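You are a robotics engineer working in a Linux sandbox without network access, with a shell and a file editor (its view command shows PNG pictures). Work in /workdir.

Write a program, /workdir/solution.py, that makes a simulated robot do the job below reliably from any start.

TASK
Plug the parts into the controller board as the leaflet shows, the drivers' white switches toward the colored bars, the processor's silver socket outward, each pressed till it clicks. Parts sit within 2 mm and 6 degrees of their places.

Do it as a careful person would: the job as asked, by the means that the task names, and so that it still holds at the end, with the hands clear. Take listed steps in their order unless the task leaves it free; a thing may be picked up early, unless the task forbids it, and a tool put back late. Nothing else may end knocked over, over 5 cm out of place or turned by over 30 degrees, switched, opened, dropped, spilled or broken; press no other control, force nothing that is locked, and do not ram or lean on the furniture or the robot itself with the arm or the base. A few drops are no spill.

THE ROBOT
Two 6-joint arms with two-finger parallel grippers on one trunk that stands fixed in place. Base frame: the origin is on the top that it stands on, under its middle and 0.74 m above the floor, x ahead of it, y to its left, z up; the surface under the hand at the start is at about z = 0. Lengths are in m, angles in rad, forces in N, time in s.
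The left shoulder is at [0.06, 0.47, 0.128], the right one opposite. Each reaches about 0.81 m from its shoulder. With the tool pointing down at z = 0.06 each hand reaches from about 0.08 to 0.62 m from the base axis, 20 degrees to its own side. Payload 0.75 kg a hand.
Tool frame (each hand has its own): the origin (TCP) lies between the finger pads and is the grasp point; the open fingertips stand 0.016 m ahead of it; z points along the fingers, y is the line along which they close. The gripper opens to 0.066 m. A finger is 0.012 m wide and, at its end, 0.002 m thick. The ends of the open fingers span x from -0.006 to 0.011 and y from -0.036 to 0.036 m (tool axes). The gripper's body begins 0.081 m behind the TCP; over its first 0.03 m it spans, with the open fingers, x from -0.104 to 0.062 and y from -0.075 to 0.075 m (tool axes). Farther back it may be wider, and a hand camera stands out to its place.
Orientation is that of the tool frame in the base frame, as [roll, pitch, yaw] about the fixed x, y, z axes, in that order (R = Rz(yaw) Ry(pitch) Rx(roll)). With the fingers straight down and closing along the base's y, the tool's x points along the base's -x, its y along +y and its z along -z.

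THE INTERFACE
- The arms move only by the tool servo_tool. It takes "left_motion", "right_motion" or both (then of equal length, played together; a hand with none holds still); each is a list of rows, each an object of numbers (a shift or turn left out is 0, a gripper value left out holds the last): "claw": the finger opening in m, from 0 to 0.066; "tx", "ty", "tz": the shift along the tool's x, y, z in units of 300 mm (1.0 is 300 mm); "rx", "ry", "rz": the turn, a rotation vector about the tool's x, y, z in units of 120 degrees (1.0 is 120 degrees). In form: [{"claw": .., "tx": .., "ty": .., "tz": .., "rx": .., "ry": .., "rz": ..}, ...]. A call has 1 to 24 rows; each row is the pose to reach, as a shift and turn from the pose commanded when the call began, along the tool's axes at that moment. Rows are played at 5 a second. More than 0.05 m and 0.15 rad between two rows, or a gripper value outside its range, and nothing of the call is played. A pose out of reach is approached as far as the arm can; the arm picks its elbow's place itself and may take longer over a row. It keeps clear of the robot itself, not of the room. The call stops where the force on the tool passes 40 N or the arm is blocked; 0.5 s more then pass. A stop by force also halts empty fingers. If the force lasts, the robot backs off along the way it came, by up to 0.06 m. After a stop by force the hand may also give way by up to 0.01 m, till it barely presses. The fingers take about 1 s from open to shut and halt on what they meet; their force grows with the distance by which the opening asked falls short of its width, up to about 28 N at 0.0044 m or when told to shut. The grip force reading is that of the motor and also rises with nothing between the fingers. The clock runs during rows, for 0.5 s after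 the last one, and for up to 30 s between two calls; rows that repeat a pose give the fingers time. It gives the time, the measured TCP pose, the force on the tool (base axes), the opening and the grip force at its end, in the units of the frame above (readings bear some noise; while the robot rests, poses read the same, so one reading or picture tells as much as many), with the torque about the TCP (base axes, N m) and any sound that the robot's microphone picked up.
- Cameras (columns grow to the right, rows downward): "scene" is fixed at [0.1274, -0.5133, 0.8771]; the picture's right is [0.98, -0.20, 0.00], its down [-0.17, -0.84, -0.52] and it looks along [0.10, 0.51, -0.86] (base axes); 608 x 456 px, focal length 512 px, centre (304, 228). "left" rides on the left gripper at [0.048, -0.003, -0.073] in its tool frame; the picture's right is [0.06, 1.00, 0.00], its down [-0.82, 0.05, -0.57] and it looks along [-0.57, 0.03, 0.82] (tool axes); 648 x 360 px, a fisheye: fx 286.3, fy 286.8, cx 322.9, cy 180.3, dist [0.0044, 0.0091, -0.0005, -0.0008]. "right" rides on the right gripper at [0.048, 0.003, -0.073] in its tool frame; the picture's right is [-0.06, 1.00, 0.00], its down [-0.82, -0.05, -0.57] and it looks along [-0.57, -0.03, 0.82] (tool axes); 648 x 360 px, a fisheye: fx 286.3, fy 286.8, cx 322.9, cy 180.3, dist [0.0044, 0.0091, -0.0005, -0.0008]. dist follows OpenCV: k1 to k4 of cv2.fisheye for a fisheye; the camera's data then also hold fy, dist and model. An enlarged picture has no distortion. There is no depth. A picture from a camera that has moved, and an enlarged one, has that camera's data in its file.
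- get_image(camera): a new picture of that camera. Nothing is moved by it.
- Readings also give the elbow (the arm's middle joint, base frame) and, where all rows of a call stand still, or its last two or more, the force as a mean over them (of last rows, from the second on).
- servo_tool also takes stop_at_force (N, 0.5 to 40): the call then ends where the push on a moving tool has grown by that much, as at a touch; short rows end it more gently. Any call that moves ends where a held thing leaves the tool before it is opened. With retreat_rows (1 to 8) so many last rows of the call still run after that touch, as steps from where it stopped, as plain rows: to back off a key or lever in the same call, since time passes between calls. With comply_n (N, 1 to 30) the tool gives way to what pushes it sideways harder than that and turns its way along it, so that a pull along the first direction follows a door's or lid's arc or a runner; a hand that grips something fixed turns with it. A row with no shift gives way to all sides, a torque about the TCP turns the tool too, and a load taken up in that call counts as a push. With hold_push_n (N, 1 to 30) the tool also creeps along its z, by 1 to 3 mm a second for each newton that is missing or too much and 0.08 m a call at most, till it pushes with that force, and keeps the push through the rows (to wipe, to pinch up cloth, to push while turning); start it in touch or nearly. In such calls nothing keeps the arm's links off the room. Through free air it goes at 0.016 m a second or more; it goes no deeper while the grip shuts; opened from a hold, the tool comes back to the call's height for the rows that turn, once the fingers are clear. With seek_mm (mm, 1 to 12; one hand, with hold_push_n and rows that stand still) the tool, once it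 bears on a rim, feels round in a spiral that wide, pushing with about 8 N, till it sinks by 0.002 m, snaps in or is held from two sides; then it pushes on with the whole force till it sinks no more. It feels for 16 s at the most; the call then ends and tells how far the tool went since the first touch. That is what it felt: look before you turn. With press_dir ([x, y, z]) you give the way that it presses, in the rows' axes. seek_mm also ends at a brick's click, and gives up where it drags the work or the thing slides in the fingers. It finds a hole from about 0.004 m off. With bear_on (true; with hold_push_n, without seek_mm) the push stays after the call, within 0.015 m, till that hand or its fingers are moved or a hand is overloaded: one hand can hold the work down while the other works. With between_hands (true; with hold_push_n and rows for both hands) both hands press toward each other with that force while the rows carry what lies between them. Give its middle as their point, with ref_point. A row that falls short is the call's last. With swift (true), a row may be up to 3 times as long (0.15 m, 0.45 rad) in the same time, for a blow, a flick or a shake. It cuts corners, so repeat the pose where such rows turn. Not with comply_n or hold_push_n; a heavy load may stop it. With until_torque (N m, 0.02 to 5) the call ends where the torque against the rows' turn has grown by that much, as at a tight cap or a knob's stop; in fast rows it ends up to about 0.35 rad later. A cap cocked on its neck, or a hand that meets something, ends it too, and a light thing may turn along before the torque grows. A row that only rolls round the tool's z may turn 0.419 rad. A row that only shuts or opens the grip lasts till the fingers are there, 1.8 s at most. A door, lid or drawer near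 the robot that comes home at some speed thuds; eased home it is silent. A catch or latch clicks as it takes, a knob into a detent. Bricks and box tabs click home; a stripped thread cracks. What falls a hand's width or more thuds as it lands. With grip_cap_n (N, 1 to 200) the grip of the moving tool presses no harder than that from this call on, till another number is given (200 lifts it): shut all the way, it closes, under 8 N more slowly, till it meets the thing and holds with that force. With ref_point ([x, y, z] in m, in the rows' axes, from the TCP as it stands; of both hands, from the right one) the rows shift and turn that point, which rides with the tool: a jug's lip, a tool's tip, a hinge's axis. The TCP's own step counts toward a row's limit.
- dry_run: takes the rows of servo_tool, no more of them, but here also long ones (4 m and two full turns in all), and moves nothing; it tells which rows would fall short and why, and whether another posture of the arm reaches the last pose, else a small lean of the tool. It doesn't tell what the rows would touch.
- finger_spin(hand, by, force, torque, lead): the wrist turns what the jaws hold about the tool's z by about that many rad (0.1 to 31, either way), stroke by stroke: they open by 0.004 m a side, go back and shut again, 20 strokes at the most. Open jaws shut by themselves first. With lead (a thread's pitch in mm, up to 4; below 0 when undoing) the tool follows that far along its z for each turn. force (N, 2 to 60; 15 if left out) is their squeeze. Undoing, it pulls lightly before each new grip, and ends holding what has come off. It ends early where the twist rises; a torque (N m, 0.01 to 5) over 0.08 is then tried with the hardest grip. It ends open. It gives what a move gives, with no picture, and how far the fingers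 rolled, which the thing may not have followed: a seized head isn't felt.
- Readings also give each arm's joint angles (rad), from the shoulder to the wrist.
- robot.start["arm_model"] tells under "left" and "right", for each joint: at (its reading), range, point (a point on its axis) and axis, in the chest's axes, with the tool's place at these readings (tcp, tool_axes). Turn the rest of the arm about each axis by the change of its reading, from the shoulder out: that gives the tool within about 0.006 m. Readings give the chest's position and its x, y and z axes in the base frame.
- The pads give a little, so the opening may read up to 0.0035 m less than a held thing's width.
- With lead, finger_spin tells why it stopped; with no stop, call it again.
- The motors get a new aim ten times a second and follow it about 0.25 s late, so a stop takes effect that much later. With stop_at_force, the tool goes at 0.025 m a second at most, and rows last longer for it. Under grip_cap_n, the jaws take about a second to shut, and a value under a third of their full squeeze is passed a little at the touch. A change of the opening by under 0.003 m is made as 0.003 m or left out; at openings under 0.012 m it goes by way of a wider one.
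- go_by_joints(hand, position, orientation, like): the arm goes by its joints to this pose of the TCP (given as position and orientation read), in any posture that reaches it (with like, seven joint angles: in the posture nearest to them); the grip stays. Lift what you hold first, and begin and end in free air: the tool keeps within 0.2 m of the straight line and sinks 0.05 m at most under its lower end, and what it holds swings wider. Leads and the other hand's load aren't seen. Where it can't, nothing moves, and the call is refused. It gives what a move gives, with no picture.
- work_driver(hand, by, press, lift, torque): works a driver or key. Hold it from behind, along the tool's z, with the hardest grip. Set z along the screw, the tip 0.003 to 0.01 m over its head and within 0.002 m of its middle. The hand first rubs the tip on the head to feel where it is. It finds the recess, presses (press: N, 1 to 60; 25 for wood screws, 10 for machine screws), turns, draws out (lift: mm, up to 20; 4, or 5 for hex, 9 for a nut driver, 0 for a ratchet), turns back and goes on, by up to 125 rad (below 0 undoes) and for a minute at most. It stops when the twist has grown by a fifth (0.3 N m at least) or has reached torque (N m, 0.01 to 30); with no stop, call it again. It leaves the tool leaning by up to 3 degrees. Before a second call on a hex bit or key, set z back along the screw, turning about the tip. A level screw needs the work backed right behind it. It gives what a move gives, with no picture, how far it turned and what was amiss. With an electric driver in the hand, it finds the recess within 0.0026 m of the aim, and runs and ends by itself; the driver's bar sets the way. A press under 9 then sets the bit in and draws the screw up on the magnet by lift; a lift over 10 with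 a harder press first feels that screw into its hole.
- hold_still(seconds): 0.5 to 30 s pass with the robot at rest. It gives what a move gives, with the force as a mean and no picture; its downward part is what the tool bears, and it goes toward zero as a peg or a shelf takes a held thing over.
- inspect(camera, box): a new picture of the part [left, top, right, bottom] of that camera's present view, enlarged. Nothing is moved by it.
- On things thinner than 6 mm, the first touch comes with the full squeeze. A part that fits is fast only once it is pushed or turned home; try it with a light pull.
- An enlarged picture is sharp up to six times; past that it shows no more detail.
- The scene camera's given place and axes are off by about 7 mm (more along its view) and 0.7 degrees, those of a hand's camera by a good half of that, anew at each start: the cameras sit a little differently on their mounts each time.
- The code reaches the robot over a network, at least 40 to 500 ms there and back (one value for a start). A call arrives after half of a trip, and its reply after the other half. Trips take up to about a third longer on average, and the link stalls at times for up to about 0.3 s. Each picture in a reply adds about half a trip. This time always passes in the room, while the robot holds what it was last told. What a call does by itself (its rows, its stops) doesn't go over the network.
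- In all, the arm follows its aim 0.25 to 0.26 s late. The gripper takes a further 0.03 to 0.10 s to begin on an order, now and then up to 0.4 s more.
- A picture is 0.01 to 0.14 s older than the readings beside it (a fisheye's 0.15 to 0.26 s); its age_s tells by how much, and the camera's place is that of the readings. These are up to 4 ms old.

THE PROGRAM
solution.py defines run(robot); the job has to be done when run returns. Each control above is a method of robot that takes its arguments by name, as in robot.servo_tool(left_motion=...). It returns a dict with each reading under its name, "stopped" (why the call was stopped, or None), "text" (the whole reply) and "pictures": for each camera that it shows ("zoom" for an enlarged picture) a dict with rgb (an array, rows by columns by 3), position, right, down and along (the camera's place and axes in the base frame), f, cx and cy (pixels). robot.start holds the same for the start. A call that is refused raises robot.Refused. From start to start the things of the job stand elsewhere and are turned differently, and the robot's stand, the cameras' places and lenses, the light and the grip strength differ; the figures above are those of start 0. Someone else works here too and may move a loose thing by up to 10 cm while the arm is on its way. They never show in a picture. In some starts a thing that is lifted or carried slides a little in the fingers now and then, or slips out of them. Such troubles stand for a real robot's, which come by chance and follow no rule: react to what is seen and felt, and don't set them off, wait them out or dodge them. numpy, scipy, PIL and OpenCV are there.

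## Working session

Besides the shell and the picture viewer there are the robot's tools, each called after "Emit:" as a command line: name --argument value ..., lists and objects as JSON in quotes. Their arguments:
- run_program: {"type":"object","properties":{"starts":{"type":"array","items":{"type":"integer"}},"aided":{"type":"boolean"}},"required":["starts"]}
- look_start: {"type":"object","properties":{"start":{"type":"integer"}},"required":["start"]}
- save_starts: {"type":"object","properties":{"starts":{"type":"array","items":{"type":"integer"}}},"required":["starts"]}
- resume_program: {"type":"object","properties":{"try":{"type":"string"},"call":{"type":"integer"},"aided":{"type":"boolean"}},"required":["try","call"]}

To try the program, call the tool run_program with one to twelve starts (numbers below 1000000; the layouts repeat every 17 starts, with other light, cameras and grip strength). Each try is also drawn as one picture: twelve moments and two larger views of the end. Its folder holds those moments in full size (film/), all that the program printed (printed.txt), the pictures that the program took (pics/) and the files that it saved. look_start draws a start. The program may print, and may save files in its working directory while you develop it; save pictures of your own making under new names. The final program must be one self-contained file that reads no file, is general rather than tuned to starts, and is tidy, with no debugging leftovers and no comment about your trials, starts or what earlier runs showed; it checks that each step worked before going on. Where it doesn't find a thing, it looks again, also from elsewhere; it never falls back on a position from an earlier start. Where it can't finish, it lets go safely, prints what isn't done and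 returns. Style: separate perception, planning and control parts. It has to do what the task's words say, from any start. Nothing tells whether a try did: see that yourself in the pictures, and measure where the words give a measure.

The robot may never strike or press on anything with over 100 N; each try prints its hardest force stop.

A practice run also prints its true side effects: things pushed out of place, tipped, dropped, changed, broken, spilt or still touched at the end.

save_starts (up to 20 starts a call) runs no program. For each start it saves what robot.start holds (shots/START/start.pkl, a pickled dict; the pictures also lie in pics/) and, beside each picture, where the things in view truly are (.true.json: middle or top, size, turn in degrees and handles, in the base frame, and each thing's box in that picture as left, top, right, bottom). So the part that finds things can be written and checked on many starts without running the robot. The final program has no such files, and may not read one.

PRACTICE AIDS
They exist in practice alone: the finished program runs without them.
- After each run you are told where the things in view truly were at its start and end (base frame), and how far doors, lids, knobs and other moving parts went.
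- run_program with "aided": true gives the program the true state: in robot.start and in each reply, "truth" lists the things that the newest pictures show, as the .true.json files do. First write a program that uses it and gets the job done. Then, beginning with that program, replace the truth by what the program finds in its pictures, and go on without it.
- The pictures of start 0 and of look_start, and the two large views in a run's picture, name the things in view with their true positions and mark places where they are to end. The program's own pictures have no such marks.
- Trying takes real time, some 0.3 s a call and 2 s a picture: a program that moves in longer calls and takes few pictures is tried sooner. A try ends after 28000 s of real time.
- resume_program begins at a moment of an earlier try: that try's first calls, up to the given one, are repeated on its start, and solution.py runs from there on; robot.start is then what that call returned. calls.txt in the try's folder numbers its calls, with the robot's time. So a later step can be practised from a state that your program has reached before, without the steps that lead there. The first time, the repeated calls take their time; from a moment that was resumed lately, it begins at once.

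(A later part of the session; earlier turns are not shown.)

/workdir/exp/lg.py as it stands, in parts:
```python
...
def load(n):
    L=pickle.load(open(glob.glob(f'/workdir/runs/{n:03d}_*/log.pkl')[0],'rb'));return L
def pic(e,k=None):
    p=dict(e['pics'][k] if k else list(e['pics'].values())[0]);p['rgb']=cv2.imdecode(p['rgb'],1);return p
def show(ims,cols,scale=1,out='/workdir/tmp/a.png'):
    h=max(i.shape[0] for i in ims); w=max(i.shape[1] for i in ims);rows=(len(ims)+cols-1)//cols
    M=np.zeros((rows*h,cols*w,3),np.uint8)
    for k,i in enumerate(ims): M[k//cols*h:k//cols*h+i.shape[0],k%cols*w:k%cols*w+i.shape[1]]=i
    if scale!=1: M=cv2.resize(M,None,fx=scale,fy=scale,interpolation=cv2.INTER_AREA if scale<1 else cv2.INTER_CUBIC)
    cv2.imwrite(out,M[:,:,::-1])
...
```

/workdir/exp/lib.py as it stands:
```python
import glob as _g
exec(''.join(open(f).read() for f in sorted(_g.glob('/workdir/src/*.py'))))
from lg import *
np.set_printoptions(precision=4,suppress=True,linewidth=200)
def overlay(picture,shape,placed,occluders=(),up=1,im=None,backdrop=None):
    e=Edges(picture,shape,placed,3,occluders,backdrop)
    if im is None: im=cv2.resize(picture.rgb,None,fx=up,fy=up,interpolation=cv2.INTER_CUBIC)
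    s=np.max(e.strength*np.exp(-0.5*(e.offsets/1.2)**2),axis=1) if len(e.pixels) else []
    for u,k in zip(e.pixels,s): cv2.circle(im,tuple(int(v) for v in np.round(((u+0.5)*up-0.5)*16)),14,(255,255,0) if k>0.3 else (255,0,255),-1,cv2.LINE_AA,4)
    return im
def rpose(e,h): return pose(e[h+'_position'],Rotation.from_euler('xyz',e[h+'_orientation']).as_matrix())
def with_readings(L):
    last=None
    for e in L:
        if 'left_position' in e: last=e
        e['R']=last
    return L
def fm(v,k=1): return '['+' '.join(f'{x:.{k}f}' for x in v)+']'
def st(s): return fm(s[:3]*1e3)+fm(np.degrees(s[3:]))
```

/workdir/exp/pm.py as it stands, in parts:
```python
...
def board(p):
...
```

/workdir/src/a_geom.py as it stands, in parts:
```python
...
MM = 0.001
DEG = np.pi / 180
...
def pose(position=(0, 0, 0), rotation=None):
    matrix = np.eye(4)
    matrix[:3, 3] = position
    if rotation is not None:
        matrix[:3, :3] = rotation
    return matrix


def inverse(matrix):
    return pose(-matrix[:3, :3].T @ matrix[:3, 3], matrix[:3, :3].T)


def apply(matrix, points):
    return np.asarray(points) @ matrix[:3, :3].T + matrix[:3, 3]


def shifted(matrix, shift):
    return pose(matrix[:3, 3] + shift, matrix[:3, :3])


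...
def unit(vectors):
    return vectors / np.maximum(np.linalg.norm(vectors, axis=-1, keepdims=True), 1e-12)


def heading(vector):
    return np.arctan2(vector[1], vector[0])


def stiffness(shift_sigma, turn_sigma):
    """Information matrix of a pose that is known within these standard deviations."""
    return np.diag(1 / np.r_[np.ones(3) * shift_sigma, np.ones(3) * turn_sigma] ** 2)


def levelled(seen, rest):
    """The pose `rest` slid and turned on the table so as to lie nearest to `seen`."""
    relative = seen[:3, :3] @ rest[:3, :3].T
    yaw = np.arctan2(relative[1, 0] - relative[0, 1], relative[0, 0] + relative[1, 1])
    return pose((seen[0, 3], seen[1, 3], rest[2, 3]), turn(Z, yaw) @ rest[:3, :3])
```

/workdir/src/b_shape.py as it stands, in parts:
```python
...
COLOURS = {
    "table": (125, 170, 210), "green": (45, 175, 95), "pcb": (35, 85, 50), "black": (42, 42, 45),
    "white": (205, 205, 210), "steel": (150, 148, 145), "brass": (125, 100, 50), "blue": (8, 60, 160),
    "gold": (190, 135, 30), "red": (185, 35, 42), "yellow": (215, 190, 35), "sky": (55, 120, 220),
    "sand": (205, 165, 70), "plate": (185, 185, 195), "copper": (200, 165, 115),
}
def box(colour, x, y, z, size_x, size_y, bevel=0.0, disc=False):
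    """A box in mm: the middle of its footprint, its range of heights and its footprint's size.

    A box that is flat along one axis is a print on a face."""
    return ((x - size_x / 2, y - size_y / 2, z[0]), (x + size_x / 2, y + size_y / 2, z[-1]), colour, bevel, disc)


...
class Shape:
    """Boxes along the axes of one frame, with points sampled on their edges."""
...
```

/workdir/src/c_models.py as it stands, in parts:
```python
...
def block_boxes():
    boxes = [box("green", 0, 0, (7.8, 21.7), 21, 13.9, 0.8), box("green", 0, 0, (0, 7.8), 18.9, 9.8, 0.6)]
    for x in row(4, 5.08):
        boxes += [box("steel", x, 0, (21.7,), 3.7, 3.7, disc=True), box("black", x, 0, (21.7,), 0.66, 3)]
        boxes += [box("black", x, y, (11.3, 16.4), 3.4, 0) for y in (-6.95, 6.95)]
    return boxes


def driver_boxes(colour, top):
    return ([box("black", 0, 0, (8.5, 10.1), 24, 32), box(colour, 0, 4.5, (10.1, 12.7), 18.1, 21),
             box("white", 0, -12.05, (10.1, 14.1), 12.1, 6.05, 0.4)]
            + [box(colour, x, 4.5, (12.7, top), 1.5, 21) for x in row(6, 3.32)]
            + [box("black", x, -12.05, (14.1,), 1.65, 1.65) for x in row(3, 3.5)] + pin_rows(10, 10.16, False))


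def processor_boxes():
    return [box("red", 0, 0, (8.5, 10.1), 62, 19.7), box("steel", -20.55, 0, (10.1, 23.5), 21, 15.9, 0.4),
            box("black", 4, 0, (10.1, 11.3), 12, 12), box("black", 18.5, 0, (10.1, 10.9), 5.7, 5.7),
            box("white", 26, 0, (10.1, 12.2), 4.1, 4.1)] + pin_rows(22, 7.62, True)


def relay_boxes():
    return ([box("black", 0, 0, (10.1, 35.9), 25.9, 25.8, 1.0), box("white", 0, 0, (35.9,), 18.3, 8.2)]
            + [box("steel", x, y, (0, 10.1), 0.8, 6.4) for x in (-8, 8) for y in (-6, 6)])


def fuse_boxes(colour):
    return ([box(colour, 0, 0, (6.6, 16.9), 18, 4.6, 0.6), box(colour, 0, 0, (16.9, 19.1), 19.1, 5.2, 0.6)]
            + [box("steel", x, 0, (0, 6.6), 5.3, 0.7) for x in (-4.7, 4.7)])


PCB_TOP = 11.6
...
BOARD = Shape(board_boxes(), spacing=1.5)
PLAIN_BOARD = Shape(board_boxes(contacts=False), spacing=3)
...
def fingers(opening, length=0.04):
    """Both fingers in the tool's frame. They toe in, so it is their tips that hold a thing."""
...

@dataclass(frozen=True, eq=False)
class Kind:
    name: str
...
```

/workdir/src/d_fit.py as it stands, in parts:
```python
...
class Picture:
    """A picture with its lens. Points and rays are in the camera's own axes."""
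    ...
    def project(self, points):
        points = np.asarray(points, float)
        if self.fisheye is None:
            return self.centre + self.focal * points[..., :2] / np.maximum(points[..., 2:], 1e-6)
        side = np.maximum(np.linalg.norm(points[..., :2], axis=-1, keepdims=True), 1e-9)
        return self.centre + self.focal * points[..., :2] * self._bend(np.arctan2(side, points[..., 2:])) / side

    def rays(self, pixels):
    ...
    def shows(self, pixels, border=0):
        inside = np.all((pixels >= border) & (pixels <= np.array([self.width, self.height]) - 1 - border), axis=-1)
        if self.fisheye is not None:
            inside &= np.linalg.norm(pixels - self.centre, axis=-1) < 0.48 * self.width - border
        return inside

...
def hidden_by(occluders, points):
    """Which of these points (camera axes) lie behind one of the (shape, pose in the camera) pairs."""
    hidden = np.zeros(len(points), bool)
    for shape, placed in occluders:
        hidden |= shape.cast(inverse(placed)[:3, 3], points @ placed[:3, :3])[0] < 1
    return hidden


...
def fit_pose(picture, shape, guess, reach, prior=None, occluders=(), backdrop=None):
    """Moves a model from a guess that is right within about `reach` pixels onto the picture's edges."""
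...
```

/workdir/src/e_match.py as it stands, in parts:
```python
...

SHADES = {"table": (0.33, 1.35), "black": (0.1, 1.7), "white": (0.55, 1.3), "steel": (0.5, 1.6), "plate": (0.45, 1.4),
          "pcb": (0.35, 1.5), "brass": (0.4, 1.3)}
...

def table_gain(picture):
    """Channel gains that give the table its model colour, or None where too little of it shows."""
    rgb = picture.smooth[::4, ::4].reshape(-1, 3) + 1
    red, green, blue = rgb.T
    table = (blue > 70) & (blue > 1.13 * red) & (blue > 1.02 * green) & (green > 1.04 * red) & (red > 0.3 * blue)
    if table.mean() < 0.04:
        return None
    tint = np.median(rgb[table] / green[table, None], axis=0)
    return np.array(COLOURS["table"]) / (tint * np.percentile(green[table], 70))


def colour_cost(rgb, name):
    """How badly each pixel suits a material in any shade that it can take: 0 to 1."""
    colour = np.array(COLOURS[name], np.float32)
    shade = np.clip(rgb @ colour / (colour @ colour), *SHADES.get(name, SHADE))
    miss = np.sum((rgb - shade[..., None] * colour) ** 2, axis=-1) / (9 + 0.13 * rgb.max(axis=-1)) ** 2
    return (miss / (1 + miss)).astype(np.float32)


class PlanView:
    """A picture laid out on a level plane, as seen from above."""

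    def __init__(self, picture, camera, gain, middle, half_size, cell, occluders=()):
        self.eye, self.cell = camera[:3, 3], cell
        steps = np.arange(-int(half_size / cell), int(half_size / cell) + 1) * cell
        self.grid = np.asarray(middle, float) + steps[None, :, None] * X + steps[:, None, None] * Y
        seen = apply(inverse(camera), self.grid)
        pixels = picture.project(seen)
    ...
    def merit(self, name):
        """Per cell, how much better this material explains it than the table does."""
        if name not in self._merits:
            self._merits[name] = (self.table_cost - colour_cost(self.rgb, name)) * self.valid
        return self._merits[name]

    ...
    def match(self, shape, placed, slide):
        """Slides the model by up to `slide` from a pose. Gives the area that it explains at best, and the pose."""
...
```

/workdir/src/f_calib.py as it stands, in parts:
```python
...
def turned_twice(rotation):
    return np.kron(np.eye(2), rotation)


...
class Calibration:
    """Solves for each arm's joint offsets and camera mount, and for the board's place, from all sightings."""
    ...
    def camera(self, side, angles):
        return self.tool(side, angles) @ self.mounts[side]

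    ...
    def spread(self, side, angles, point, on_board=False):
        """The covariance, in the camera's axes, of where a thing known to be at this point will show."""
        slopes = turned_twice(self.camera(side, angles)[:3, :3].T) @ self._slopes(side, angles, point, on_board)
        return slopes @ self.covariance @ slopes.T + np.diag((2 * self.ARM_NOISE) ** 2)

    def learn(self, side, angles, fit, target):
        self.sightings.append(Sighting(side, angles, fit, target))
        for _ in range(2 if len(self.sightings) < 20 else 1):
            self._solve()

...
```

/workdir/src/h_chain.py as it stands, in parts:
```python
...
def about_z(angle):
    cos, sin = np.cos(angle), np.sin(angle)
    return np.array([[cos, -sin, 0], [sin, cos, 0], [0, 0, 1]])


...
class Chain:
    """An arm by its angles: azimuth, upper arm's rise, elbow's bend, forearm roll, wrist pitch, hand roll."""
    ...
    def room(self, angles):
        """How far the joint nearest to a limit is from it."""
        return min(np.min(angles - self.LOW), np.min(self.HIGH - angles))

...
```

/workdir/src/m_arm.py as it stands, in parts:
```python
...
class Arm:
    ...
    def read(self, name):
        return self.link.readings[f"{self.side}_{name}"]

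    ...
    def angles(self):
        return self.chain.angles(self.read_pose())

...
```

```bash
cd /workdir
cat > exp/v3.py <<'E'
import sys,json,time;sys.path.insert(0,'/workdir/exp')
from lib import *
TAB=np.array(COLOURS['table'],float)
def calib(S):
    ch={h:Chain(S['arm_model'][h],np.array(S['chest position'])) for h in('left','right')}
    lens={h:Picture(S['pictures'][h]) for h in ch}
    C=Calibration(ch,{h:inverse(rpose(S,h))@lens[h].stated_pose for h in ch})
    for h in ch:
        T=inverse(C.mounts[h]);F=fingers(S[h+'_width'])
        f=max((fit_pose(lens[h],F,shifted(T,np.array([a,b,0])*MM),10,stiffness(0.005,0.4*DEG),backdrop=TAB) for a in(-4,0,4) for b in(-5,0,5)),key=lambda f:f.support)
        C.learn(h,None,f,'fingers')
    return ch,lens,C
if __name__=='__main__':
  for s in range(17):
    S=pickle.load(open(f'shots/{s}/start.pkl','rb'))
    ch,lens,C=calib(S);out=[]
    for h in ch:
        t=time.time();q=ch[h].angles(rpose(S,h));cam=C.camera(h,q);p=lens[h];occ=[(fingers(0.066,0.075),inverse(C.mounts[h]))]
        mid=np.array([0.34,0,0.012]);pv=PlanView(p,cam,table_gain(p),mid,0.4,0.005,occ)
        ms=sorted((pv.match(PLAIN_BOARD,pose([0.34,0,0],about_z(a*DEG)),0.2) for a in range(0,360,6)),key=lambda m:-m[0])[:4]
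        fs=[]
        for sc,B in ms:
            cov=C.spread(h,q,B[:3,3],True)
            f=fit_pose(p,BOARD,inverse(cam)@B,14,np.linalg.inv(cov*4),occ);fs.append(f)
        f=max(fs,key=lambda f:f.support);W=cam@f.pose
        out.append(f"{h[0]} sc {ms[0][0]*1e4:.0f} yaws {[round(heading(m[1][:3,0])/DEG) for m in ms]} sup {fm([f.support for f in fs],2)} n {f.count} {fm(W[:3,3],3)} {time.time()-t:.1f}s")
    print(s,' | '.join(out))
E
python exp/v3.py
```

```text
0 l sc 205 yaws [-90, -96, -84, 90] sup [0.70 0.70 0.48 0.35] n 3435 [0.377 -0.053 0.007] 1.2s | r sc 141 yaws [-90, 90, -96, -84] sup [0.75 0.39 0.75 0.75] n 3360 [0.380 -0.039 0.002] 1.2s
1 l sc 191 yaws [-90, -96, -84, 90] sup [0.67 0.67 0.44 0.32] n 3691 [0.382 -0.040 -0.001] 1.2s | r sc 106 yaws [-84, -90, 90, 96] sup [0.72 0.73 0.40 0.37] n 3528 [0.381 -0.048 -0.005] 1.2s
2 l sc 169 yaws [-84, -78, -90, 96] sup [0.67 0.62 0.67 0.47] n 2929 [0.353 -0.002 0.019] 1.2s | r sc 35 yaws [-90, 180, 90, 0] sup [0.71 0.32 0.31 0.27] n 3159 [0.334 -0.008 -0.003] 1.1s
3 l sc 211 yaws [-90, -84, -96, -78] sup [0.63 0.42 0.63 0.35] n 3791 [0.367 0.045 0.010] 1.2s | r sc 113 yaws [-90, 90, -84, -96] sup [0.75 0.42 0.75 0.75] n 2861 [0.385 0.050 -0.005] 1.1s
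4 l sc 83 yaws [-90, 90, 180, -84] sup [0.75 0.33 0.33 0.64] n 2893 [0.302 0.008 -0.007] 1.0s | r sc 41 yaws [-90, 90, -96, 180] sup [0.73 0.35 0.74 0.34] n 3078 [0.280 0.009 0.003] 1.0s
5 l sc 148 yaws [-90, 90, -96, 84] sup [0.75 0.42 0.75 0.35] n 3216 [0.385 -0.078 -0.005] 1.1s | r sc 68 yaws [-90, -96, 90, 84] sup [0.61 0.62 0.44 0.39] n 3627 [0.381 -0.073 0.020] 1.1s
6 l sc 181 yaws [-90, -84, 96, 90] sup [0.72 0.71 0.40 0.33] n 3546 [0.334 -0.003 0.005] 1.1s | r sc 96 yaws [-90, -96, 90, -84] sup [0.73 0.73 0.36 0.72] n 3824 [0.337 0.016 0.004] 1.1s
7 l sc 219 yaws [-90, -96, 90, -84] sup [0.70 0.70 0.39 0.51] n 4041 [0.311 0.053 0.003] 1.2s | r sc 62 yaws [-90, 90, -84, 180] sup [0.73 0.35 0.73 0.32] n 3731 [0.341 0.060 -0.003] 1.1s
8 l sc 187 yaws [-84, -90, 96, 90] sup [0.70 0.70 0.38 0.39] n 3445 [0.377 -0.006 0.009] 1.2s | r sc 121 yaws [-90, 90, -84, -96] sup [0.74 0.39 0.74 0.44] n 3574 [0.373 0.005 -0.002] 1.2s
9 l sc 167 yaws [-90, -84, 96, 90] sup [0.71 0.71 0.43 0.39] n 3454 [0.394 0.057 0.004] 1.2s | r sc 80 yaws [-90, -84, 90, -96] sup [0.74 0.74 0.40 0.74] n 2879 [0.408 0.044 -0.004] 1.1s
10 l sc 155 yaws [-90, 90, -96, -84] sup [0.73 0.41 0.73 0.49] n 2887 [0.394 0.073 -0.006] 1.1s | r sc 76 yaws [-90, 90, -96, 84] sup [0.75 0.37 0.75 0.39] n 3092 [0.393 0.062 0.000] 1.1s
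11 l sc 124 yaws [-90, -84, 96, 90] sup [0.64 0.64 0.38 0.39] n 3296 [0.356 0.010 0.002] 1.2s | r sc 68 yaws [-90, -84, 90, 96] sup [0.68 0.68 0.34 0.30] n 3277 [0.335 0.007 -0.001] 1.2s
12 l sc 171 yaws [-90, -84, 90, 96] sup [0.69 0.69 0.32 0.42] n 3386 [0.377 0.042 0.006] 1.2s | r sc 87 yaws [-90, -84, 90, 96] sup [0.73 0.73 0.37 0.36] n 3697 [0.377 0.058 -0.003] 1.3s
13 l sc 169 yaws [-90, 90, -84, -96] sup [0.67 0.34 0.67 0.67] n 3312 [0.397 0.071 -0.002] 1.1s | r sc 116 yaws [-90, -84, -96, 90] sup [0.74 0.74 0.46 0.37] n 3603 [0.370 0.076 0.007] 1.3s
14 l sc 148 yaws [-96, -90, 84, -102] sup [0.66 0.66 0.33 0.65] n 3727 [0.336 0.067 -0.004] 1.3s | r sc 97 yaws [-90, 90, -96, 84] sup [0.73 0.42 0.73 0.40] n 3308 [0.342 0.065 0.000] 1.1s
15 l sc 197 yaws [-96, 84, -102, -90] sup [0.66 0.34 0.66 0.66] n 3878 [0.338 0.059 -0.001] 1.1s | r sc 74 yaws [-84, -90, 90, 96] sup [0.65 0.65 0.34 0.34] n 3381 [0.337 0.067 -0.001] 1.1s
16 l sc 128 yaws [-90, -96, 90, -84] sup [0.67 0.67 0.36 0.66] n 3564 [0.336 0.060 -0.003] 1.1s | r sc 72 yaws [-90, -84, 90, 96] sup [0.77 0.77 0.37 0.35] n 2560 [0.318 0.049 0.000] 0.9s
```

```bash
cd /workdir; python - <<'E'
import re
s=open('src/c_models.py').read()
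old=s[s.index('@dataclass(frozen=True, eq=False)\nclass Kind'):s.index('@dataclass(frozen=True, eq=False)\nclass Slot')]
new='''def resting_poses(shape, symmetric):
    """The ways in which a thing can lie on a table, the steadiest first."""
    weights = np.prod(shape.high - shape.low, axis=1)
    centre = weights @ (shape.low + shape.high) / 2 / weights.sum()
    rests = []
    for *normal, offset in np.unique(ConvexHull(shape.corners).equations.round(5), axis=0):
        rotation = Rotation.align_vectors([-Z], [normal])[0].as_matrix()
        rest = pose(-offset * Z, rotation)
        corners, middle = apply(rest, shape.corners), apply(rest, centre)
        sole = cv2.convexHull(np.float32(corners[corners[:, 2] < 0.02 * MM, :2] / MM))
        steadiness = cv2.pointPolygonTest(sole, tuple(middle[:2] / MM), True) * MM / middle[2]
        twins = [np.array(normal), np.array(normal) * ((-1, -1, 1) if symmetric else 1)]
        if steadiness > 0.12 and all(-other[2, :3] @ twin < 0.99 for _, other in rests for twin in twins):
            rests.append((steadiness, rest))
    return [rest for _, rest in sorted(rests, key=lambda entry: -entry[0])]


class Kind:
    """A sort of part. Its frame has z up from the tips of its pins, and x and y as on the board."""

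    def __init__(self, name, boxes, colour, symmetric, mouth, stroke):
        self.name, self.shape, self.colour = name, Shape(boxes, 0.5 if "fuse" in name else 0.8), colour
        self.symmetric = symmetric        # whether it also fits its socket turned by half a turn
        self.mouth = mouth * MM           # the socket's height over the circuit board
        self.stroke = stroke * MM         # how far the part goes into the socket
        self.rests = resting_poses(self.shape, symmetric)
        self.usual_rest = self.rests[0] if "fuse" in name else np.eye(4)


BLOCK = Kind("terminal block", block_boxes(), "green", True, 9, 7.8)
BLUE_DRIVER = Kind("blue driver", driver_boxes("blue", 27.1), "blue", False, 8.5, 6)
GOLD_DRIVER = Kind("gold driver", driver_boxes("gold", 22.1), "gold", False, 8.5, 6)
PROCESSOR = Kind("processor", processor_boxes(), "red", False, 8.5, 6)
RED_FUSE = Kind("red fuse", fuse_boxes("red"), "red", True, 9, 6.6)
YELLOW_FUSE = Kind("yellow fuse", fuse_boxes("yellow"), "yellow", True, 9, 6.6)
RELAY = Kind("relay", relay_boxes(), "black", True, 11, 10.1)
KINDS = [BLOCK, BLUE_DRIVER, GOLD_DRIVER, PROCESSOR, RED_FUSE, YELLOW_FUSE, RELAY]


'''
open('src/c_models.py','w').write(s.replace(old,new))
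E
cat > exp/v4.py <<'E'
import sys,json,time;sys.path.insert(0,'/workdir/exp')
from lib import *
for k in KINDS: print(k.name,[fm(r[2,:3],2)+f'{r[2,3]*1e3:.1f}' for r in k.rests])
L=pickle.load(open('/workdir/runs/012_start14/log.pkl','rb'))
print(L[0].keys()); print(L[0]['truth'][0])
E
python exp/v4.py; ls runs/012_start14; cat runs/012_start14/*.txt | tail -30 | cut -c1-400
```

```text
terminal block ['[-0.00 0.00 -1.00]21.7', '[0.00 1.00 0.00]6.9', '[0.00 0.00 1.00]0.0', '[1.00 0.00 0.00]10.5']
blue driver ['[-0.00 0.00 -1.00]27.1', '[0.00 0.00 1.00]0.0', '[0.99 0.00 -0.17]13.5', '[-0.99 0.00 -0.17]13.5', '[-0.00 -1.00 -0.06]16.6', '[0.00 0.82 -0.57]20.4', '[0.00 0.90 0.44]10.6']
gold driver ['[-0.00 0.00 -1.00]22.1', '[0.00 0.00 1.00]0.0', '[0.97 0.00 -0.24]14.1', '[-0.97 0.00 -0.24]14.1', '[-0.00 -1.00 -0.08]16.8', '[0.00 0.90 0.44]10.6', '[-0.00 -0.90 0.44]10.6']
processor ['[0.00 0.00 1.00]0.0', '[0.00 0.99 -0.14]11.2', '[-0.00 -0.99 -0.14]11.2', '[-0.00 0.00 -1.00]23.5', '[0.91 0.00 0.42]24.6', '[1.00 0.00 0.00]31.1']
red fuse ['[0.00 1.00 0.03]2.1', '[-0.00 0.00 -1.00]19.1', '[1.00 0.00 0.05]8.6']
yellow fuse ['[0.00 1.00 0.03]2.1', '[-0.00 0.00 -1.00]19.1', '[1.00 0.00 0.05]8.6']
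relay ['[-0.00 0.00 -1.00]35.9', '[0.00 1.00 0.00]12.9', '[1.00 0.00 0.00]12.9', '[0.00 0.00 1.00]0.0']
dict_keys(['stopped', 'text', 'time_s', 'left_position', 'left_orientation', 'left_force', 'left_torque', 'left_width', 'left_finger_force', 'left_joint angles', 'left_elbow', 'right_position', 'right_orientation', 'right_force', 'right_torque', 'right_width', 'right_finger_force', 'right_joint angles', 'right_elbow', 'chest position', 'chest axes', 'truth', 'arm_model', 'pics', 'call', 'kw', 'n', 'tag'])
{'name': 'blue stepper driver', 'centre': [0.471, 0.045, 0.014], 'size': [0.024, 0.032, 0.027], 'yaw': -107.0, 'tilt': 0, 'foot_top_z': [0.0, 0.027]}
calls.txt
film
film.png
log.pkl
pics
printed.txt
solution.py
5 14.0 s servo_tool
6 14.0 s inspect
7 19.4 s servo_tool
8 20.4 s servo_tool
9 20.4 s inspect
10 24.1 s servo_tool
11 24.1 s inspect
12 26.7 s servo_tool
13 26.8 s inspect
14 29.2 s servo_tool
15 29.2 s inspect
16 31.9 s servo_tool
17 31.9 s inspect
18 35.1 s servo_tool
19 38.9 s servo_tool
20 39.0 s inspect
21 42.4 s servo_tool
22 42.4 s inspect
23 47.9 s servo_tool
24 48.8 s servo_tool
25 48.9 s inspect
26 52.5 s servo_tool
27 52.5 s inspect
28 55.1 s servo_tool
29 55.2 s inspect
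30 57.6 s servo_tool
31 57.7 s inspect
32 60.3 s servo_tool
33 60.3 s inspect
34 63.5 s servo_tool
```

```bash
cd /workdir; cat > src/g_scene.py <<'E'


# ======================================================================================
# Perception: the board and the parts
# ======================================================================================

TABLE_COLOUR = np.array(COLOURS["table"], float)
CIRCUIT_BOARD = Shape([box("pcb", 0, 0, (PCB_TOP - 1.6, PCB_TOP + 2), 273, 163)], spacing=20)
BOARD_OUTLINE = Shape([box("plate", 0, 0, (0, 2), 300, 190)] + CIRCUIT_BOARD.boxes, spacing=20)


@dataclass(eq=False)
class Part:
    kind: Kind
    pose: np.ndarray
    support: float = 1.0      # how well its last picture bore it out

    @property
    def middle(self):
        return apply(self.pose, self.kind.shape.middle)

    @property
    def solid(self):
        return self.kind.shape, self.pose


class View:
    """A hand camera's picture, with what it takes to place it in the room."""

    def __init__(self, calibration, side, angles, opening, picture, gain):
        self.calibration, self.side, self.angles, self.picture, self.gain = calibration, side, angles, picture, gain
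        self.fingers = fingers(opening, 0.075)

    @property
    def camera(self):
        return self.calibration.camera(self.side, self.angles)

    def occluders(self, solids=()):
        """The fingers and these (shape, pose in the room) pairs, placed in the camera's axes."""
        to_camera = inverse(self.camera)
        return [(self.fingers, inverse(self.calibration.mounts[self.side]))] + [(s, to_camera @ p) for s, p in solids]

    def plan(self, middle, half_size, cell, solids=()):
        return PlanView(self.picture, self.camera, self.gain, middle, half_size, cell, self.occluders(solids))

    def aim_point(self, level):
        """Where the middle of the picture meets a level plane."""
        camera = self.camera
        ray = camera[:3, :3] @ unit(self.picture.rays([self.picture.width / 2, self.picture.height / 2]))
        return camera[:3, 3] + ray * (level - camera[2, 3]) / min(ray[2], -0.5)

    def pixels_for(self, length, point):
        return length * self.picture.focal[0] / np.linalg.norm(point - self.camera[:3, 3])

    def shows_clearly(self, part, solids=()):
        corners = apply(inverse(self.camera) @ part.pose, part.kind.shape.corners)
        inside = self.picture.shows(self.picture.project(corners), 6) & (corners[:, 2] > 0.02)
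        return inside.all() and hidden_by(self.occluders(solids), corners).mean() < 0.15


def search_board(view, around, slide, yaws, solids=()):
    """Looks for the board within `slide` of a point."""
    plan = view.plan(around * (1, 1, 0) + PCB_TOP * MM * Z, slide + 0.19, 0.004, solids)
    matches = sorted((plan.match(PLAIN_BOARD, pose(around * (1, 1, 0), about_z(yaw)), slide) for yaw in yaws),
                     key=lambda match: -match[0])
    return max((fit_board(view, guess, 0.016, solids) for _, guess in matches[:4]), key=lambda fit: fit.support)


def fit_board(view, guess, reach, solids=()):
    spread = view.calibration.spread(view.side, view.angles, guess[:3, 3], on_board=True)
    pixels = np.clip(view.pixels_for(reach, view.aim_point(PCB_TOP * MM)), 6, 24)
    return fit_pose(view.picture, BOARD, inverse(view.camera) @ guess, pixels, np.linalg.inv(4 * spread),
                    view.occluders(solids))


def fit_resting(view, kind, guess, solids=()):
    """Fits a part that lies on the table within a few millimetres of a guess."""
    axes = turned_twice(view.camera[:3, :3].T)
    prior = axes @ stiffness([0.01, 0.01, 0.002], [0.015, 0.015, 0.3]) @ axes.T
    return fit_pose(view.picture, kind.shape, inverse(view.camera) @ guess,
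                    np.clip(view.pixels_for(0.003, guess[:3, 3]), 5, 20), prior, view.occluders(solids), TABLE_COLOUR)


def colour_spots(plan, colour):
    """The middles of the patches of this colour that are of a part's size and lie beside bare table."""
    square = np.ones((3, 3), np.uint8)
    patches = np.uint8((plan.merit(colour) > 0.3) & (colour_cost(plan.rgb, colour) < 0.5))
    patches = cv2.morphologyEx(cv2.morphologyEx(patches, cv2.MORPH_CLOSE, square), cv2.MORPH_OPEN, square)
    count, labels, stats, _ = cv2.connectedComponentsWithStats(patches)
    for label in np.flatnonzero(np.abs(stats[:, cv2.CC_STAT_AREA] * plan.cell ** 2 - 23e-4) < 22.5e-4):
        patch = np.uint8(labels == label)
        ring = (cv2.dilate(patch, square, iterations=int(0.014 / plan.cell)) > patch) & plan.valid
        if label and np.mean(plan.table_cost[ring] < 0.5) > 0.2:
            yield plan.grid[patch > 0].mean(axis=0)


def identify(view, spot, colour, solids, any_way_up):
    """The part of this colour that best explains the picture at a spot, or None."""
    plan = view.plan(spot, 0.075, 0.00125, solids)
    matches = []
    for kind in (kind for kind in KINDS if kind.colour == colour):
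        for rest in kind.rests if any_way_up else [kind.usual_rest]:
            half_turn = kind.symmetric and abs(rest[2, 2]) > 0.99
            for yaw in np.arange(0, 180 if half_turn else 360, 12) * DEG:
                placed = pose(rotation=about_z(yaw)) @ rest
                placed = shifted(placed, (spot - apply(placed, kind.shape.middle)) * (1, 1, 0))
                matches.append((*plan.match(kind.shape, placed, 0.015), kind, rest))
    matches.sort(key=lambda match: -match[0])
    parts = []
    for area, placed, kind, rest in matches[:8 if any_way_up else 3]:
        if area > 0.75 * matches[0][0] > 0:
            fit = fit_resting(view, kind, placed, solids)
            parts.append(Part(kind, levelled(view.camera @ fit.pose, rest), fit.support * (fit.count > 60)))
            parts[-1].area, parts[-1].count = area, fit.count
    return max(parts, key=lambda part: part.support, default=None)


def find_parts(view, solids):
    """The loose parts that a picture shows around these known things."""
    middle = view.aim_point(0.008)
    plan = view.plan(middle, min(0.3, 1.3 * view.camera[2, 3]), 0.002, solids)
    found = []
    for colour in dict.fromkeys(kind.colour for kind in KINDS):
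        for spot in colour_spots(plan, colour):
            known = list(solids) + [part.solid for part in found]
            if not hidden_by(view.occluders(known), apply(inverse(view.camera), [spot])).any():
                part = identify(view, spot, colour, known, any_way_up=False)
                if part is not None:
                    found.append(part)
    return found
E
cat > exp/sv.py <<'E'
import sys,json,time;sys.path.insert(0,'/workdir/exp')
from lib import *
from v3 import calib
import v3,lib
def views_of(path):
    L=with_readings(pickle.load(open(path,'rb')));S=dict(L[0]);S['pictures']={k:pic(L[0],k) for k in L[0]['pics']}
    ch,lens,C=calib(S);V=[]
    for h in ch:
        v=View(C,h,ch[h].angles(rpose(S,h)),0.066,lens[h],table_gain(lens[h]))
        f=search_board(v,np.array([0.34,0,0]),0.2,np.arange(0,360,6)*DEG)
        if C.board is None: C.board=levelled(v.camera@f.pose,np.eye(4))
        C.learn(h,v.angles,f,'board')
    for e in L:
        if e['call']=='inspect':
            h=e['kw']['camera'];p=Picture(pic(e));g=table_gain(p)
            v=View(C,h,ch[h].angles(rpose(e['R'],h)),0.066,p,g if g is not None else V[-1].gain);v.tag=e['tag'];v.truth=e.get('truth');V.append(v)
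            f=fit_board(v,C.board,0.008);v.sup=(f.support,f.count)
            if f.support>0.55 and f.count>300: C.learn(h,v.angles,f,'board')
    return L,C,V
def truths(L):
    T={}
    for e in L:
        for t in e.get('truth') or []: T[(t['name'],tuple(t['centre']))]=t
    return list(T.values())
if __name__=='__main__':
  for s in map(int,sys.argv[1:]):
    L,C,V=views_of(f'/workdir/runs/012_start{s}/log.pkl');T=truths(L)
    print('start',s,len(T),'board',fm(C.board[:3,3],4),' '.join(f'{v.sup[0]:.2f}/{v.sup[1]}' for v in V))
    hit={i:[] for i in range(len(T))};false=[];t0=time.time()
    for n,v in enumerate(V):
        for p in find_parts(v,[(CIRCUIT_BOARD,C.board)]):
            d=[np.linalg.norm(p.middle[:2]-t['centre'][:2]) for t in T];i=int(np.argmin(d))
            w=p.kind.name.split();ok=d[i]<0.012 and w[0] in T[i]['name'] and w[-1] in T[i]['name']
            clear='' if v.shows_clearly(p) else '*'
            if ok:
                dy=(heading(p.pose[:3,0])/DEG-T[i]['yaw']+180)%360-180
                if p.kind.symmetric: dy=(dy+90)%180-90
                hit[i].append(f'{n}:{p.support:.2f}{clear}({d[i]*1e3:.0f},{dy:.0f})')
            else: false.append(f'{n}:{p.kind.name}{fm(p.middle[:2],2)}{p.support:.2f}{clear}')
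    for i,t in enumerate(T): print(' ',t['name'][:12],fm(t['centre'][:2],2),' '.join(hit[i]))
    print('  false',false,f'{time.time()-t0:.0f}s')
E
sed -i 's/^from lib import \*/from lib import */' exp/v3.py; python exp/sv.py 0 14
```

```text
start 0 16 board [0.3836 -0.0378 0.0000] 0.69/2288 0.81/2734 0.85/1609 0.66/1086 0.00/0 0.00/0 0.79/1181 0.77/3409 0.87/2909 0.86/2481 0.74/1251 0.00/8 0.00/0 0.87/2457
  blue stepper [0.18 0.04] 0:0.80*(2,0) 3:0.77(2,1) 7:0.80*(3,1) 10:0.81(2,1)
  green termin [0.13 -0.01] 3:0.71(2,0)
  blue stepper [0.31 0.23] 0:0.72(5,1) 2:0.61(4,3) 3:0.62(3,3) 6:0.69(3,1)
  green termin [0.48 -0.23] 9:0.79(4,0) 12:0.78*(1,2) 13:0.83(3,1)
  blue stepper [0.23 0.15] 0:0.62(2,5) 2:0.74*(4,-1) 3:0.70(2,0) 4:0.82*(4,0)
  green termin [0.15 -0.25] 10:0.86(2,1)
  gold stepper [0.42 0.33] 5:0.85(4,0) 6:0.81(4,0)
  green termin [0.53 -0.21] 7:0.74*(5,3) 7:0.60*(4,6) 13:0.70(3,1)
  gold stepper [0.12 0.13] 
  green termin [0.53 -0.01] 0:0.80(6,0) 7:0.69(4,-0)
  gold stepper [0.52 0.06] 0:0.55(5,-0) 7:0.67(5,2)
  green termin [0.29 -0.29] 9:0.75(6,0) 11:0.82(2,2) 13:0.76(3,1)
  red processo [0.11 -0.10] 
  black relay [0.47 -0.28] 9:0.84(4,2) 12:0.48*(7,-83) 13:0.58(2,-12)
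  red fuse [0.41 0.17] 0:0.94(4,0) 1:0.79*(4,1) 2:0.92(4,-1) 3:0.95*(4,-2) 6:0.90(4,-1)
  yellow fuse [0.51 -0.13] 7:0.85(4,1) 13:0.88(3,0)
  false ['4:relay[0.24 0.59]0.43*', '5:yellow fuse[0.63 0.44]0.30', '5:relay[0.61 0.59]0.36*', '12:relay[0.64 -0.26]0.20*', '13:relay[0.49 -0.28]0.34*', '13:relay[0.65 -0.04]0.41*'] 7s
start 14 16 board [0.3343 0.0592 0.0000] 0.70/3523 0.82/2918 0.80/3064 0.64/2595 0.78/148 0.93/44 0.79/2645 0.77/2012 0.81/3255 0.86/1288 0.69/1076 0.00/0 0.00/0 0.80/952
  blue stepper [0.47 0.04] 0:0.66(2,2) 1:0.80*(1,-0) 7:0.63(2,1)
  green termin [0.37 -0.32] 9:0.77(2,-1) 11:0.70(3,-0) 13:0.83(2,-1)
  blue stepper [0.49 0.31] 5:0.72(2,0)
  green termin [0.33 -0.17] 1:0.75*(1,-1) 7:0.82(1,-1) 9:0.74(1,0) 10:0.84(2,-1)
  blue stepper [0.32 0.29] 2:0.45(1,2) 4:0.75(3,-0) 5:0.83(3,-0) 6:0.71(2,-1)
  green termin [0.51 -0.22] 9:0.78*(2,0) 13:0.70(2,0)
  gold stepper [0.22 0.17] 3:0.77(2,0) 4:0.83(2,-0)
  green termin [0.13 0.06] 3:0.81(1,-1) 10:0.82*(1,0)
  gold stepper [0.09 0.19] 3:0.66(0,1) 4:0.79(1,0)
  green termin [0.46 -0.18] 7:0.76(3,-2) 9:0.79(2,-1) 12:0.83*(2,0) 13:0.70(2,-1)
  gold stepper [0.31 0.37] 4:0.71(4,-1) 5:0.75(3,0)
  green termin [0.41 -0.24] 9:0.82(2,0) 11:0.70*(3,-1) 12:0.88(3,0) 13:0.78(3,-1)
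  red processo [0.41 0.31] 4:0.50*(5,-2)
  black relay [0.08 0.07] 3:0.82(0,1) 10:0.47*(8,-17)
  red fuse [0.26 -0.09] 0:0.76(3,-2) 1:0.81(1,-2) 7:0.94(1,-1) 8:0.77(2,1) 9:0.79(6,0) 10:0.91(2,-2) 13:0.65*(2,1)
  yellow fuse [0.35 -0.23] 7:0.91(2,-0) 9:0.89(2,-1) 10:0.91(2,0) 11:0.92(2,1) 13:0.92(2,-0)
  false ['1:relay[0.19 -0.02]0.45*', '2:relay[0.46 0.03]0.00*', '2:relay[0.33 0.28]0.36', '3:relay[0.01 -0.01]0.37*', '8:relay[0.19 -0.03]0.50*', '10:relay[0.01 0.00]0.37*', '10:relay[0.01 0.02]0.58*', '11:relay[0.22 -0.56]0.49*', '12:relay[0.44 -0.57]0.14', '12:relay[0.59 -0.57]0.27*', '12:relay[0.63 -0.57]0.42*'] 8s
```

```bash
cd /workdir; rm -f tmp/a.png; cat > exp/v5.py <<'E'
from sv import *
ims=[]
for s,items in ((0,[(3,'gold',0.12),(10,'proc',0.11),(13,'relay',0.47)]),(14,[(5,'proc',0.41),(6,'proc',0.41),(3,'relay',0.08)])):
    L,C,V=views_of(f'/workdir/runs/012_start{s}/log.pkl');T=truths(L)
    for n,nm,x in items:
        t=[t for t in T if nm in t['name'] and abs(t['centre'][0]-x)<0.01][0];v=V[n]
        pv=v.plan(np.array(t['centre']),0.05,0.0004);im=np.clip(pv.rgb,0,255).astype(np.uint8);ims.append(im)
        print(nm,v.gain,[fm(pv.rgb[125+a,125+b],0) for a,b in((0,0),(12,0),(0,12),(-12,0),(0,-12),(18,18),(-18,-18))])
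show(ims,3,1.3)
E
cd exp; python v5.py
```

```text
gold [0.8215 0.8485 0.8908] ['[154 144 118]', '[194 193 172]', '[192 197 184]', '[117 100 66]', '[144 127 91]', '[112 116 125]', '[108 90 55]']
proc [0.9623 1.0113 1.0682] ['[79 80 84]', '[77 79 84]', '[81 79 84]', '[142 89 98]', '[76 76 81]', '[160 108 116]', '[138 82 88]']
relay [0.9604 0.9793 1.0284] ['[38 41 44]', '[40 42 45]', '[39 39 43]', '[39 41 44]', '[27 35 45]', '[41 42 46]', '[26 32 38]']
proc [0.8215 0.902  0.9382] ['[62 42 46]', '[101 55 59]', '[63 43 47]', '[47 49 51]', '[96 51 56]', '[65 87 109]', '[113 53 60]']
proc [0.8898 0.9738 1.0102] ['[62 49 52]', '[120 44 49]', '[82 51 55]', '[54 56 59]', '[115 44 49]', '[111 151 189]', '[129 51 56]']
relay [0.8834 0.967  1.0037] ['[188 200 210]', '[64 66 72]', '[85 89 95]', '[188 200 210]', '[188 201 211]', '[65 69 75]', '[145 154 162]']
```

View /workdir/tmp/a.png

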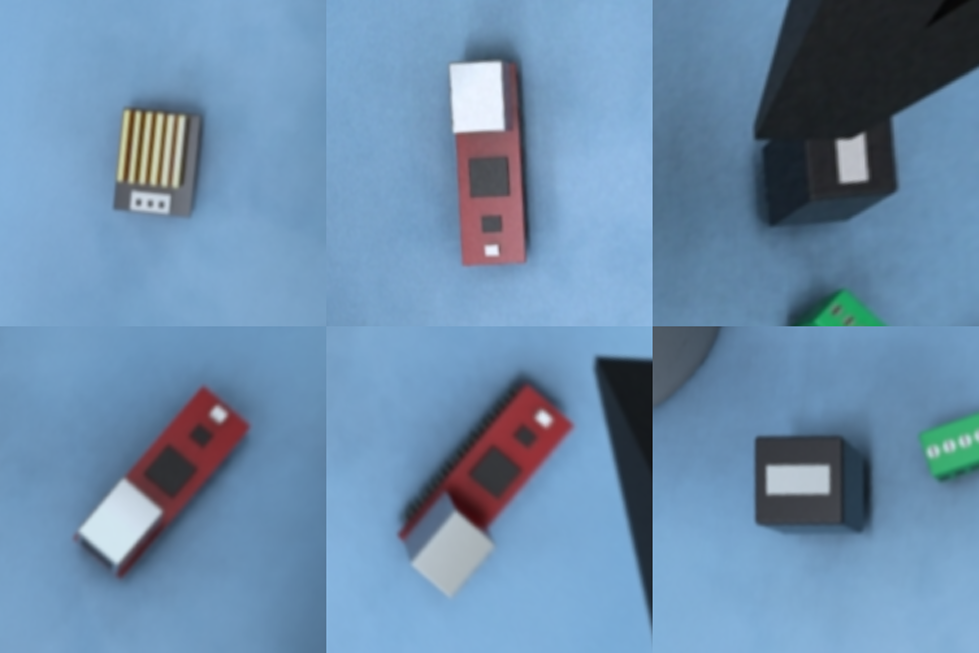

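```bash
cd /workdir; python - <<'E'
s=open('src/e_match.py').read()
old=s[s.index('SHADES = '):s.index('def table_gain')]
s=s.replace(old,'''SHADES = {"table": (0.33, 1.35), "black": (0.1, 2.2), "white": (0.55, 1.3), "steel": (0.4, 1.6), "plate": (0.45, 1.4),
          "pcb": (0.35, 1.5), "brass": (0.4, 1.3)}
GLOSSY_SHADES, MOST_GLOSS = (0.25, 1.4), 100


''')
old=s[s.index('def colour_cost'):s.index('class PlanView')]
s=s.replace(old,'''def colour_cost(rgb, name):
    """How badly each pixel suits a material in any shade and gloss that it can take: 0 to 1."""
    colour = np.array(COLOURS[name], np.float32)
    noise = 9 + 0.13 * rgb.max(axis=-1)
    if name not in SHADES:
        tint = colour - colour.mean()
        gloss = rgb.mean(axis=-1) - np.clip(rgb @ tint / (tint @ tint), *GLOSSY_SHADES) * colour.mean()
        rgb = rgb - np.clip(gloss, 0, MOST_GLOSS)[..., None]
    shade = np.clip(rgb @ colour / (colour @ colour), *SHADES.get(name, GLOSSY_SHADES))
    miss = np.sum((rgb - shade[..., None] * colour) ** 2, axis=-1) / noise ** 2
    return (miss / (1 + miss)).astype(np.float32)


''')
open('src/e_match.py','w').write(s)
s=open('src/g_scene.py').read()
s=s.replace("(colour_cost(plan.rgb, colour) < 0.5))","(colour_cost(plan.rgb, colour) < 0.4))").replace("placed, 0.015), kind","placed, 0.02), kind").replace("spot, 0.075,","spot, 0.08,")
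open('src/g_scene.py','w').write(s)
E
cat > exp/sv2.py <<'E'
from sv import *
for s in map(int,sys.argv[1:]):
    L,C,V=views_of(f'/workdir/runs/012_start{s}/log.pkl');T=truths(L)
    hit={i:[] for i in range(len(T))};false=[];t0=time.time();missed=[]
    for n,v in enumerate(V):
        got=set()
        for p in find_parts(v,[(CIRCUIT_BOARD,C.board)]):
            d=[np.linalg.norm(p.middle[:2]-t['centre'][:2]) for t in T];i=int(np.argmin(d))
            w=p.kind.name.split();ok=d[i]<0.012 and w[0] in T[i]['name'] and w[-1] in T[i]['name']
            clear='' if v.shows_clearly(p) else '*'
            dy=(heading(p.pose[:3,0])/DEG-T[i]['yaw']+180)%360-180
            if p.kind.symmetric: dy=(dy+90)%180-90
            if ok and abs(dy)<8: hit[i].append((p.support,clear));got.add(i)
            elif p.support>0.4: false.append(f'{n}:{p.kind.name}{fm(p.middle[:2],2)}{p.support:.2f}{clear}'+('Y' if ok else ''))
        for i,t in enumerate(T):
            k=[k for k in KINDS if k.name.split()[0] in t['name'] and k.name.split()[-1] in t['name']][0]
            P=Part(k,pose(rotation=about_z(t['yaw']*DEG))@k.usual_rest);P.pose=shifted(P.pose,(np.array(t['centre'])-P.middle)*(1,1,0))
            if i not in got and v.shows_clearly(P): missed.append(f"{n}:{k.name}{fm(t['centre'][:2],2)}")
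    print('start',s,len(T),'best',' '.join(f"{max([a for a,c in h if not c],default=0):.2f}" for h in hit.values()),f'{time.time()-t0:.0f}s')
    print('  low',[round(a,2) for h in hit.values() for a,c in h if not c and a<0.6],'missed',missed);print('  false',false)
E
cd exp; python sv2.py 0 4 5 & python sv2.py 9 14 15 > /workdir/tmp/o2.txt; wait; cat /workdir/tmp/o2.txt
```

```text
start 0 16 best 0.81 0.75 0.73 0.83 0.71 0.86 0.84 0.70 0.80 0.81 0.66 0.88 0.76 0.84 0.94 0.88 13s
  low [0.54] missed ['0:blue driver[0.23 0.15]', '2:gold driver[0.42 0.33]', '13:relay[0.47 -0.28]']
  false ['0:blue driver[0.23 0.15]0.58Y', '4:relay[0.24 0.59]0.41*', '12:relay[0.48 -0.29]0.49*Y', '13:blue driver[0.62 -0.15]0.42', '13:relay[0.63 -0.04]0.43']
start 4 16 best 0.80 0.75 0.89 0.75 0.85 0.77 0.77 0.77 0.78 0.73 0.79 0.87 0.76 0.83 0.95 0.83 13s
  low [0.57] missed ['3:gold driver[0.16 0.13]', '9:terminal block[0.34 -0.29]', '9:relay[0.42 -0.09]']
  false ['2:relay[0.25 0.23]0.42*', '6:relay[0.63 0.17]0.40*', '7:relay[0.54 0.05]0.45*', '9:terminal block[0.25 -0.30]0.58*Y', '9:relay[0.42 -0.09]0.41Y', '13:gold driver[0.52 -0.40]0.50*', '13:relay[0.52 -0.12]0.40', '13:relay[0.54 -0.09]0.41', '13:relay[0.52 -0.09]0.41', '13:relay[0.69 -0.10]0.45*']
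start 5 16 best 0.82 0.77 0.85 0.80 0.59 0.84 0.79 0.93 0.86 0.85 0.81 0.80 0.81 0.81 0.90 0.92 14s
  low [0.59, 0.52] missed ['3:relay[0.21 0.02]', '9:terminal block[0.56 -0.36]', '9:terminal block[0.29 -0.32]', '10:relay[0.21 0.02]']
  false ['0:relay[0.24 -0.13]0.43*', '4:relay[0.25 0.12]0.59*', '8:relay[0.31 0.12]0.48*', '11:relay[0.42 -0.22]0.45*', '13:relay[0.65 -0.03]0.51*']
start 9 16 best 0.62 0.81 0.76 0.92 0.87 0.89 0.82 0.87 0.91 0.66 0.74 0.87 0.00 0.83 0.00 0.96 15s
  low [0.6] missed ['7:relay[0.33 -0.13]', '10:relay[0.33 -0.13]', '10:red fuse[0.13 -0.10]', '13:relay[0.33 -0.13]']
  false ['2:relay[0.52 0.21]0.60*', '3:relay[0.24 0.03]0.52*', '3:relay[0.39 0.31]0.59*', '6:terminal block[0.65 0.03]0.48', '6:terminal block[0.63 0.09]0.44', '6:blue driver[0.64 0.08]0.51', '6:relay[0.63 0.03]0.41', '11:terminal block[0.33 -0.17]0.72*Y', '12:relay[0.61 -0.56]0.45*']
start 14 16 best 0.66 0.84 0.73 0.91 0.83 0.70 0.82 0.80 0.79 0.79 0.75 0.88 0.77 0.82 0.94 0.92 14s
  low [0.45, 0.53] missed ['12:yellow fuse[0.35 -0.23]']
  false ['8:relay[0.19 -0.03]0.50*', '11:relay[0.22 -0.56]0.49*']
start 15 16 best 0.58 0.88 0.82 0.83 0.85 0.73 0.81 0.63 0.83 0.75 0.79 0.79 0.87 0.89 0.89 0.95 14s
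  low [0.58, 0.42, 0.58] missed ['12:relay[0.36 -0.26]']
  false ['1:terminal block[0.38 -0.13]0.71*Y', '4:relay[0.40 0.27]0.67*', '7:relay[0.46 0.11]0.69*', '8:relay[0.19 -0.03]0.49*', '8:relay[0.46 0.10]0.45*', '10:relay[0.36 -0.26]0.64*Y', '11:relay[0.21 -0.56]0.50*', '13:relay[0.47 0.02]0.74*']
```

```bash
cd /workdir; rm -f tmp/a.png; cat > exp/v5.py <<'E'
from sv import *
ims=[]
for s,items in ((9,[(7,0.33,-0.13),(10,0.33,-0.13),(13,0.33,-0.13),(10,0.13,-0.10),(11,0.33,-0.17),(3,0.39,0.31)]),(5,[(3,0.21,0.02),(10,0.21,0.02),(9,0.29,-0.32)]),(15,[(13,0.47,0.02),(7,0.46,0.11),(1,0.38,-0.13)])):
    L,C,V=views_of(f'/workdir/runs/012_start{s}/log.pkl')
    for n,x,y in items:
        v=V[n];pv=v.plan(np.array([x,y,0.008]),0.06,0.0005,[(CIRCUIT_BOARD,C.board)]);im=np.clip(pv.rgb*(0.6+0.4*pv.valid[...,None]),0,255).astype(np.uint8);ims.append(im)
show(ims,6,1)
E
cd exp; python v5.py
```

```text
(no output)
```

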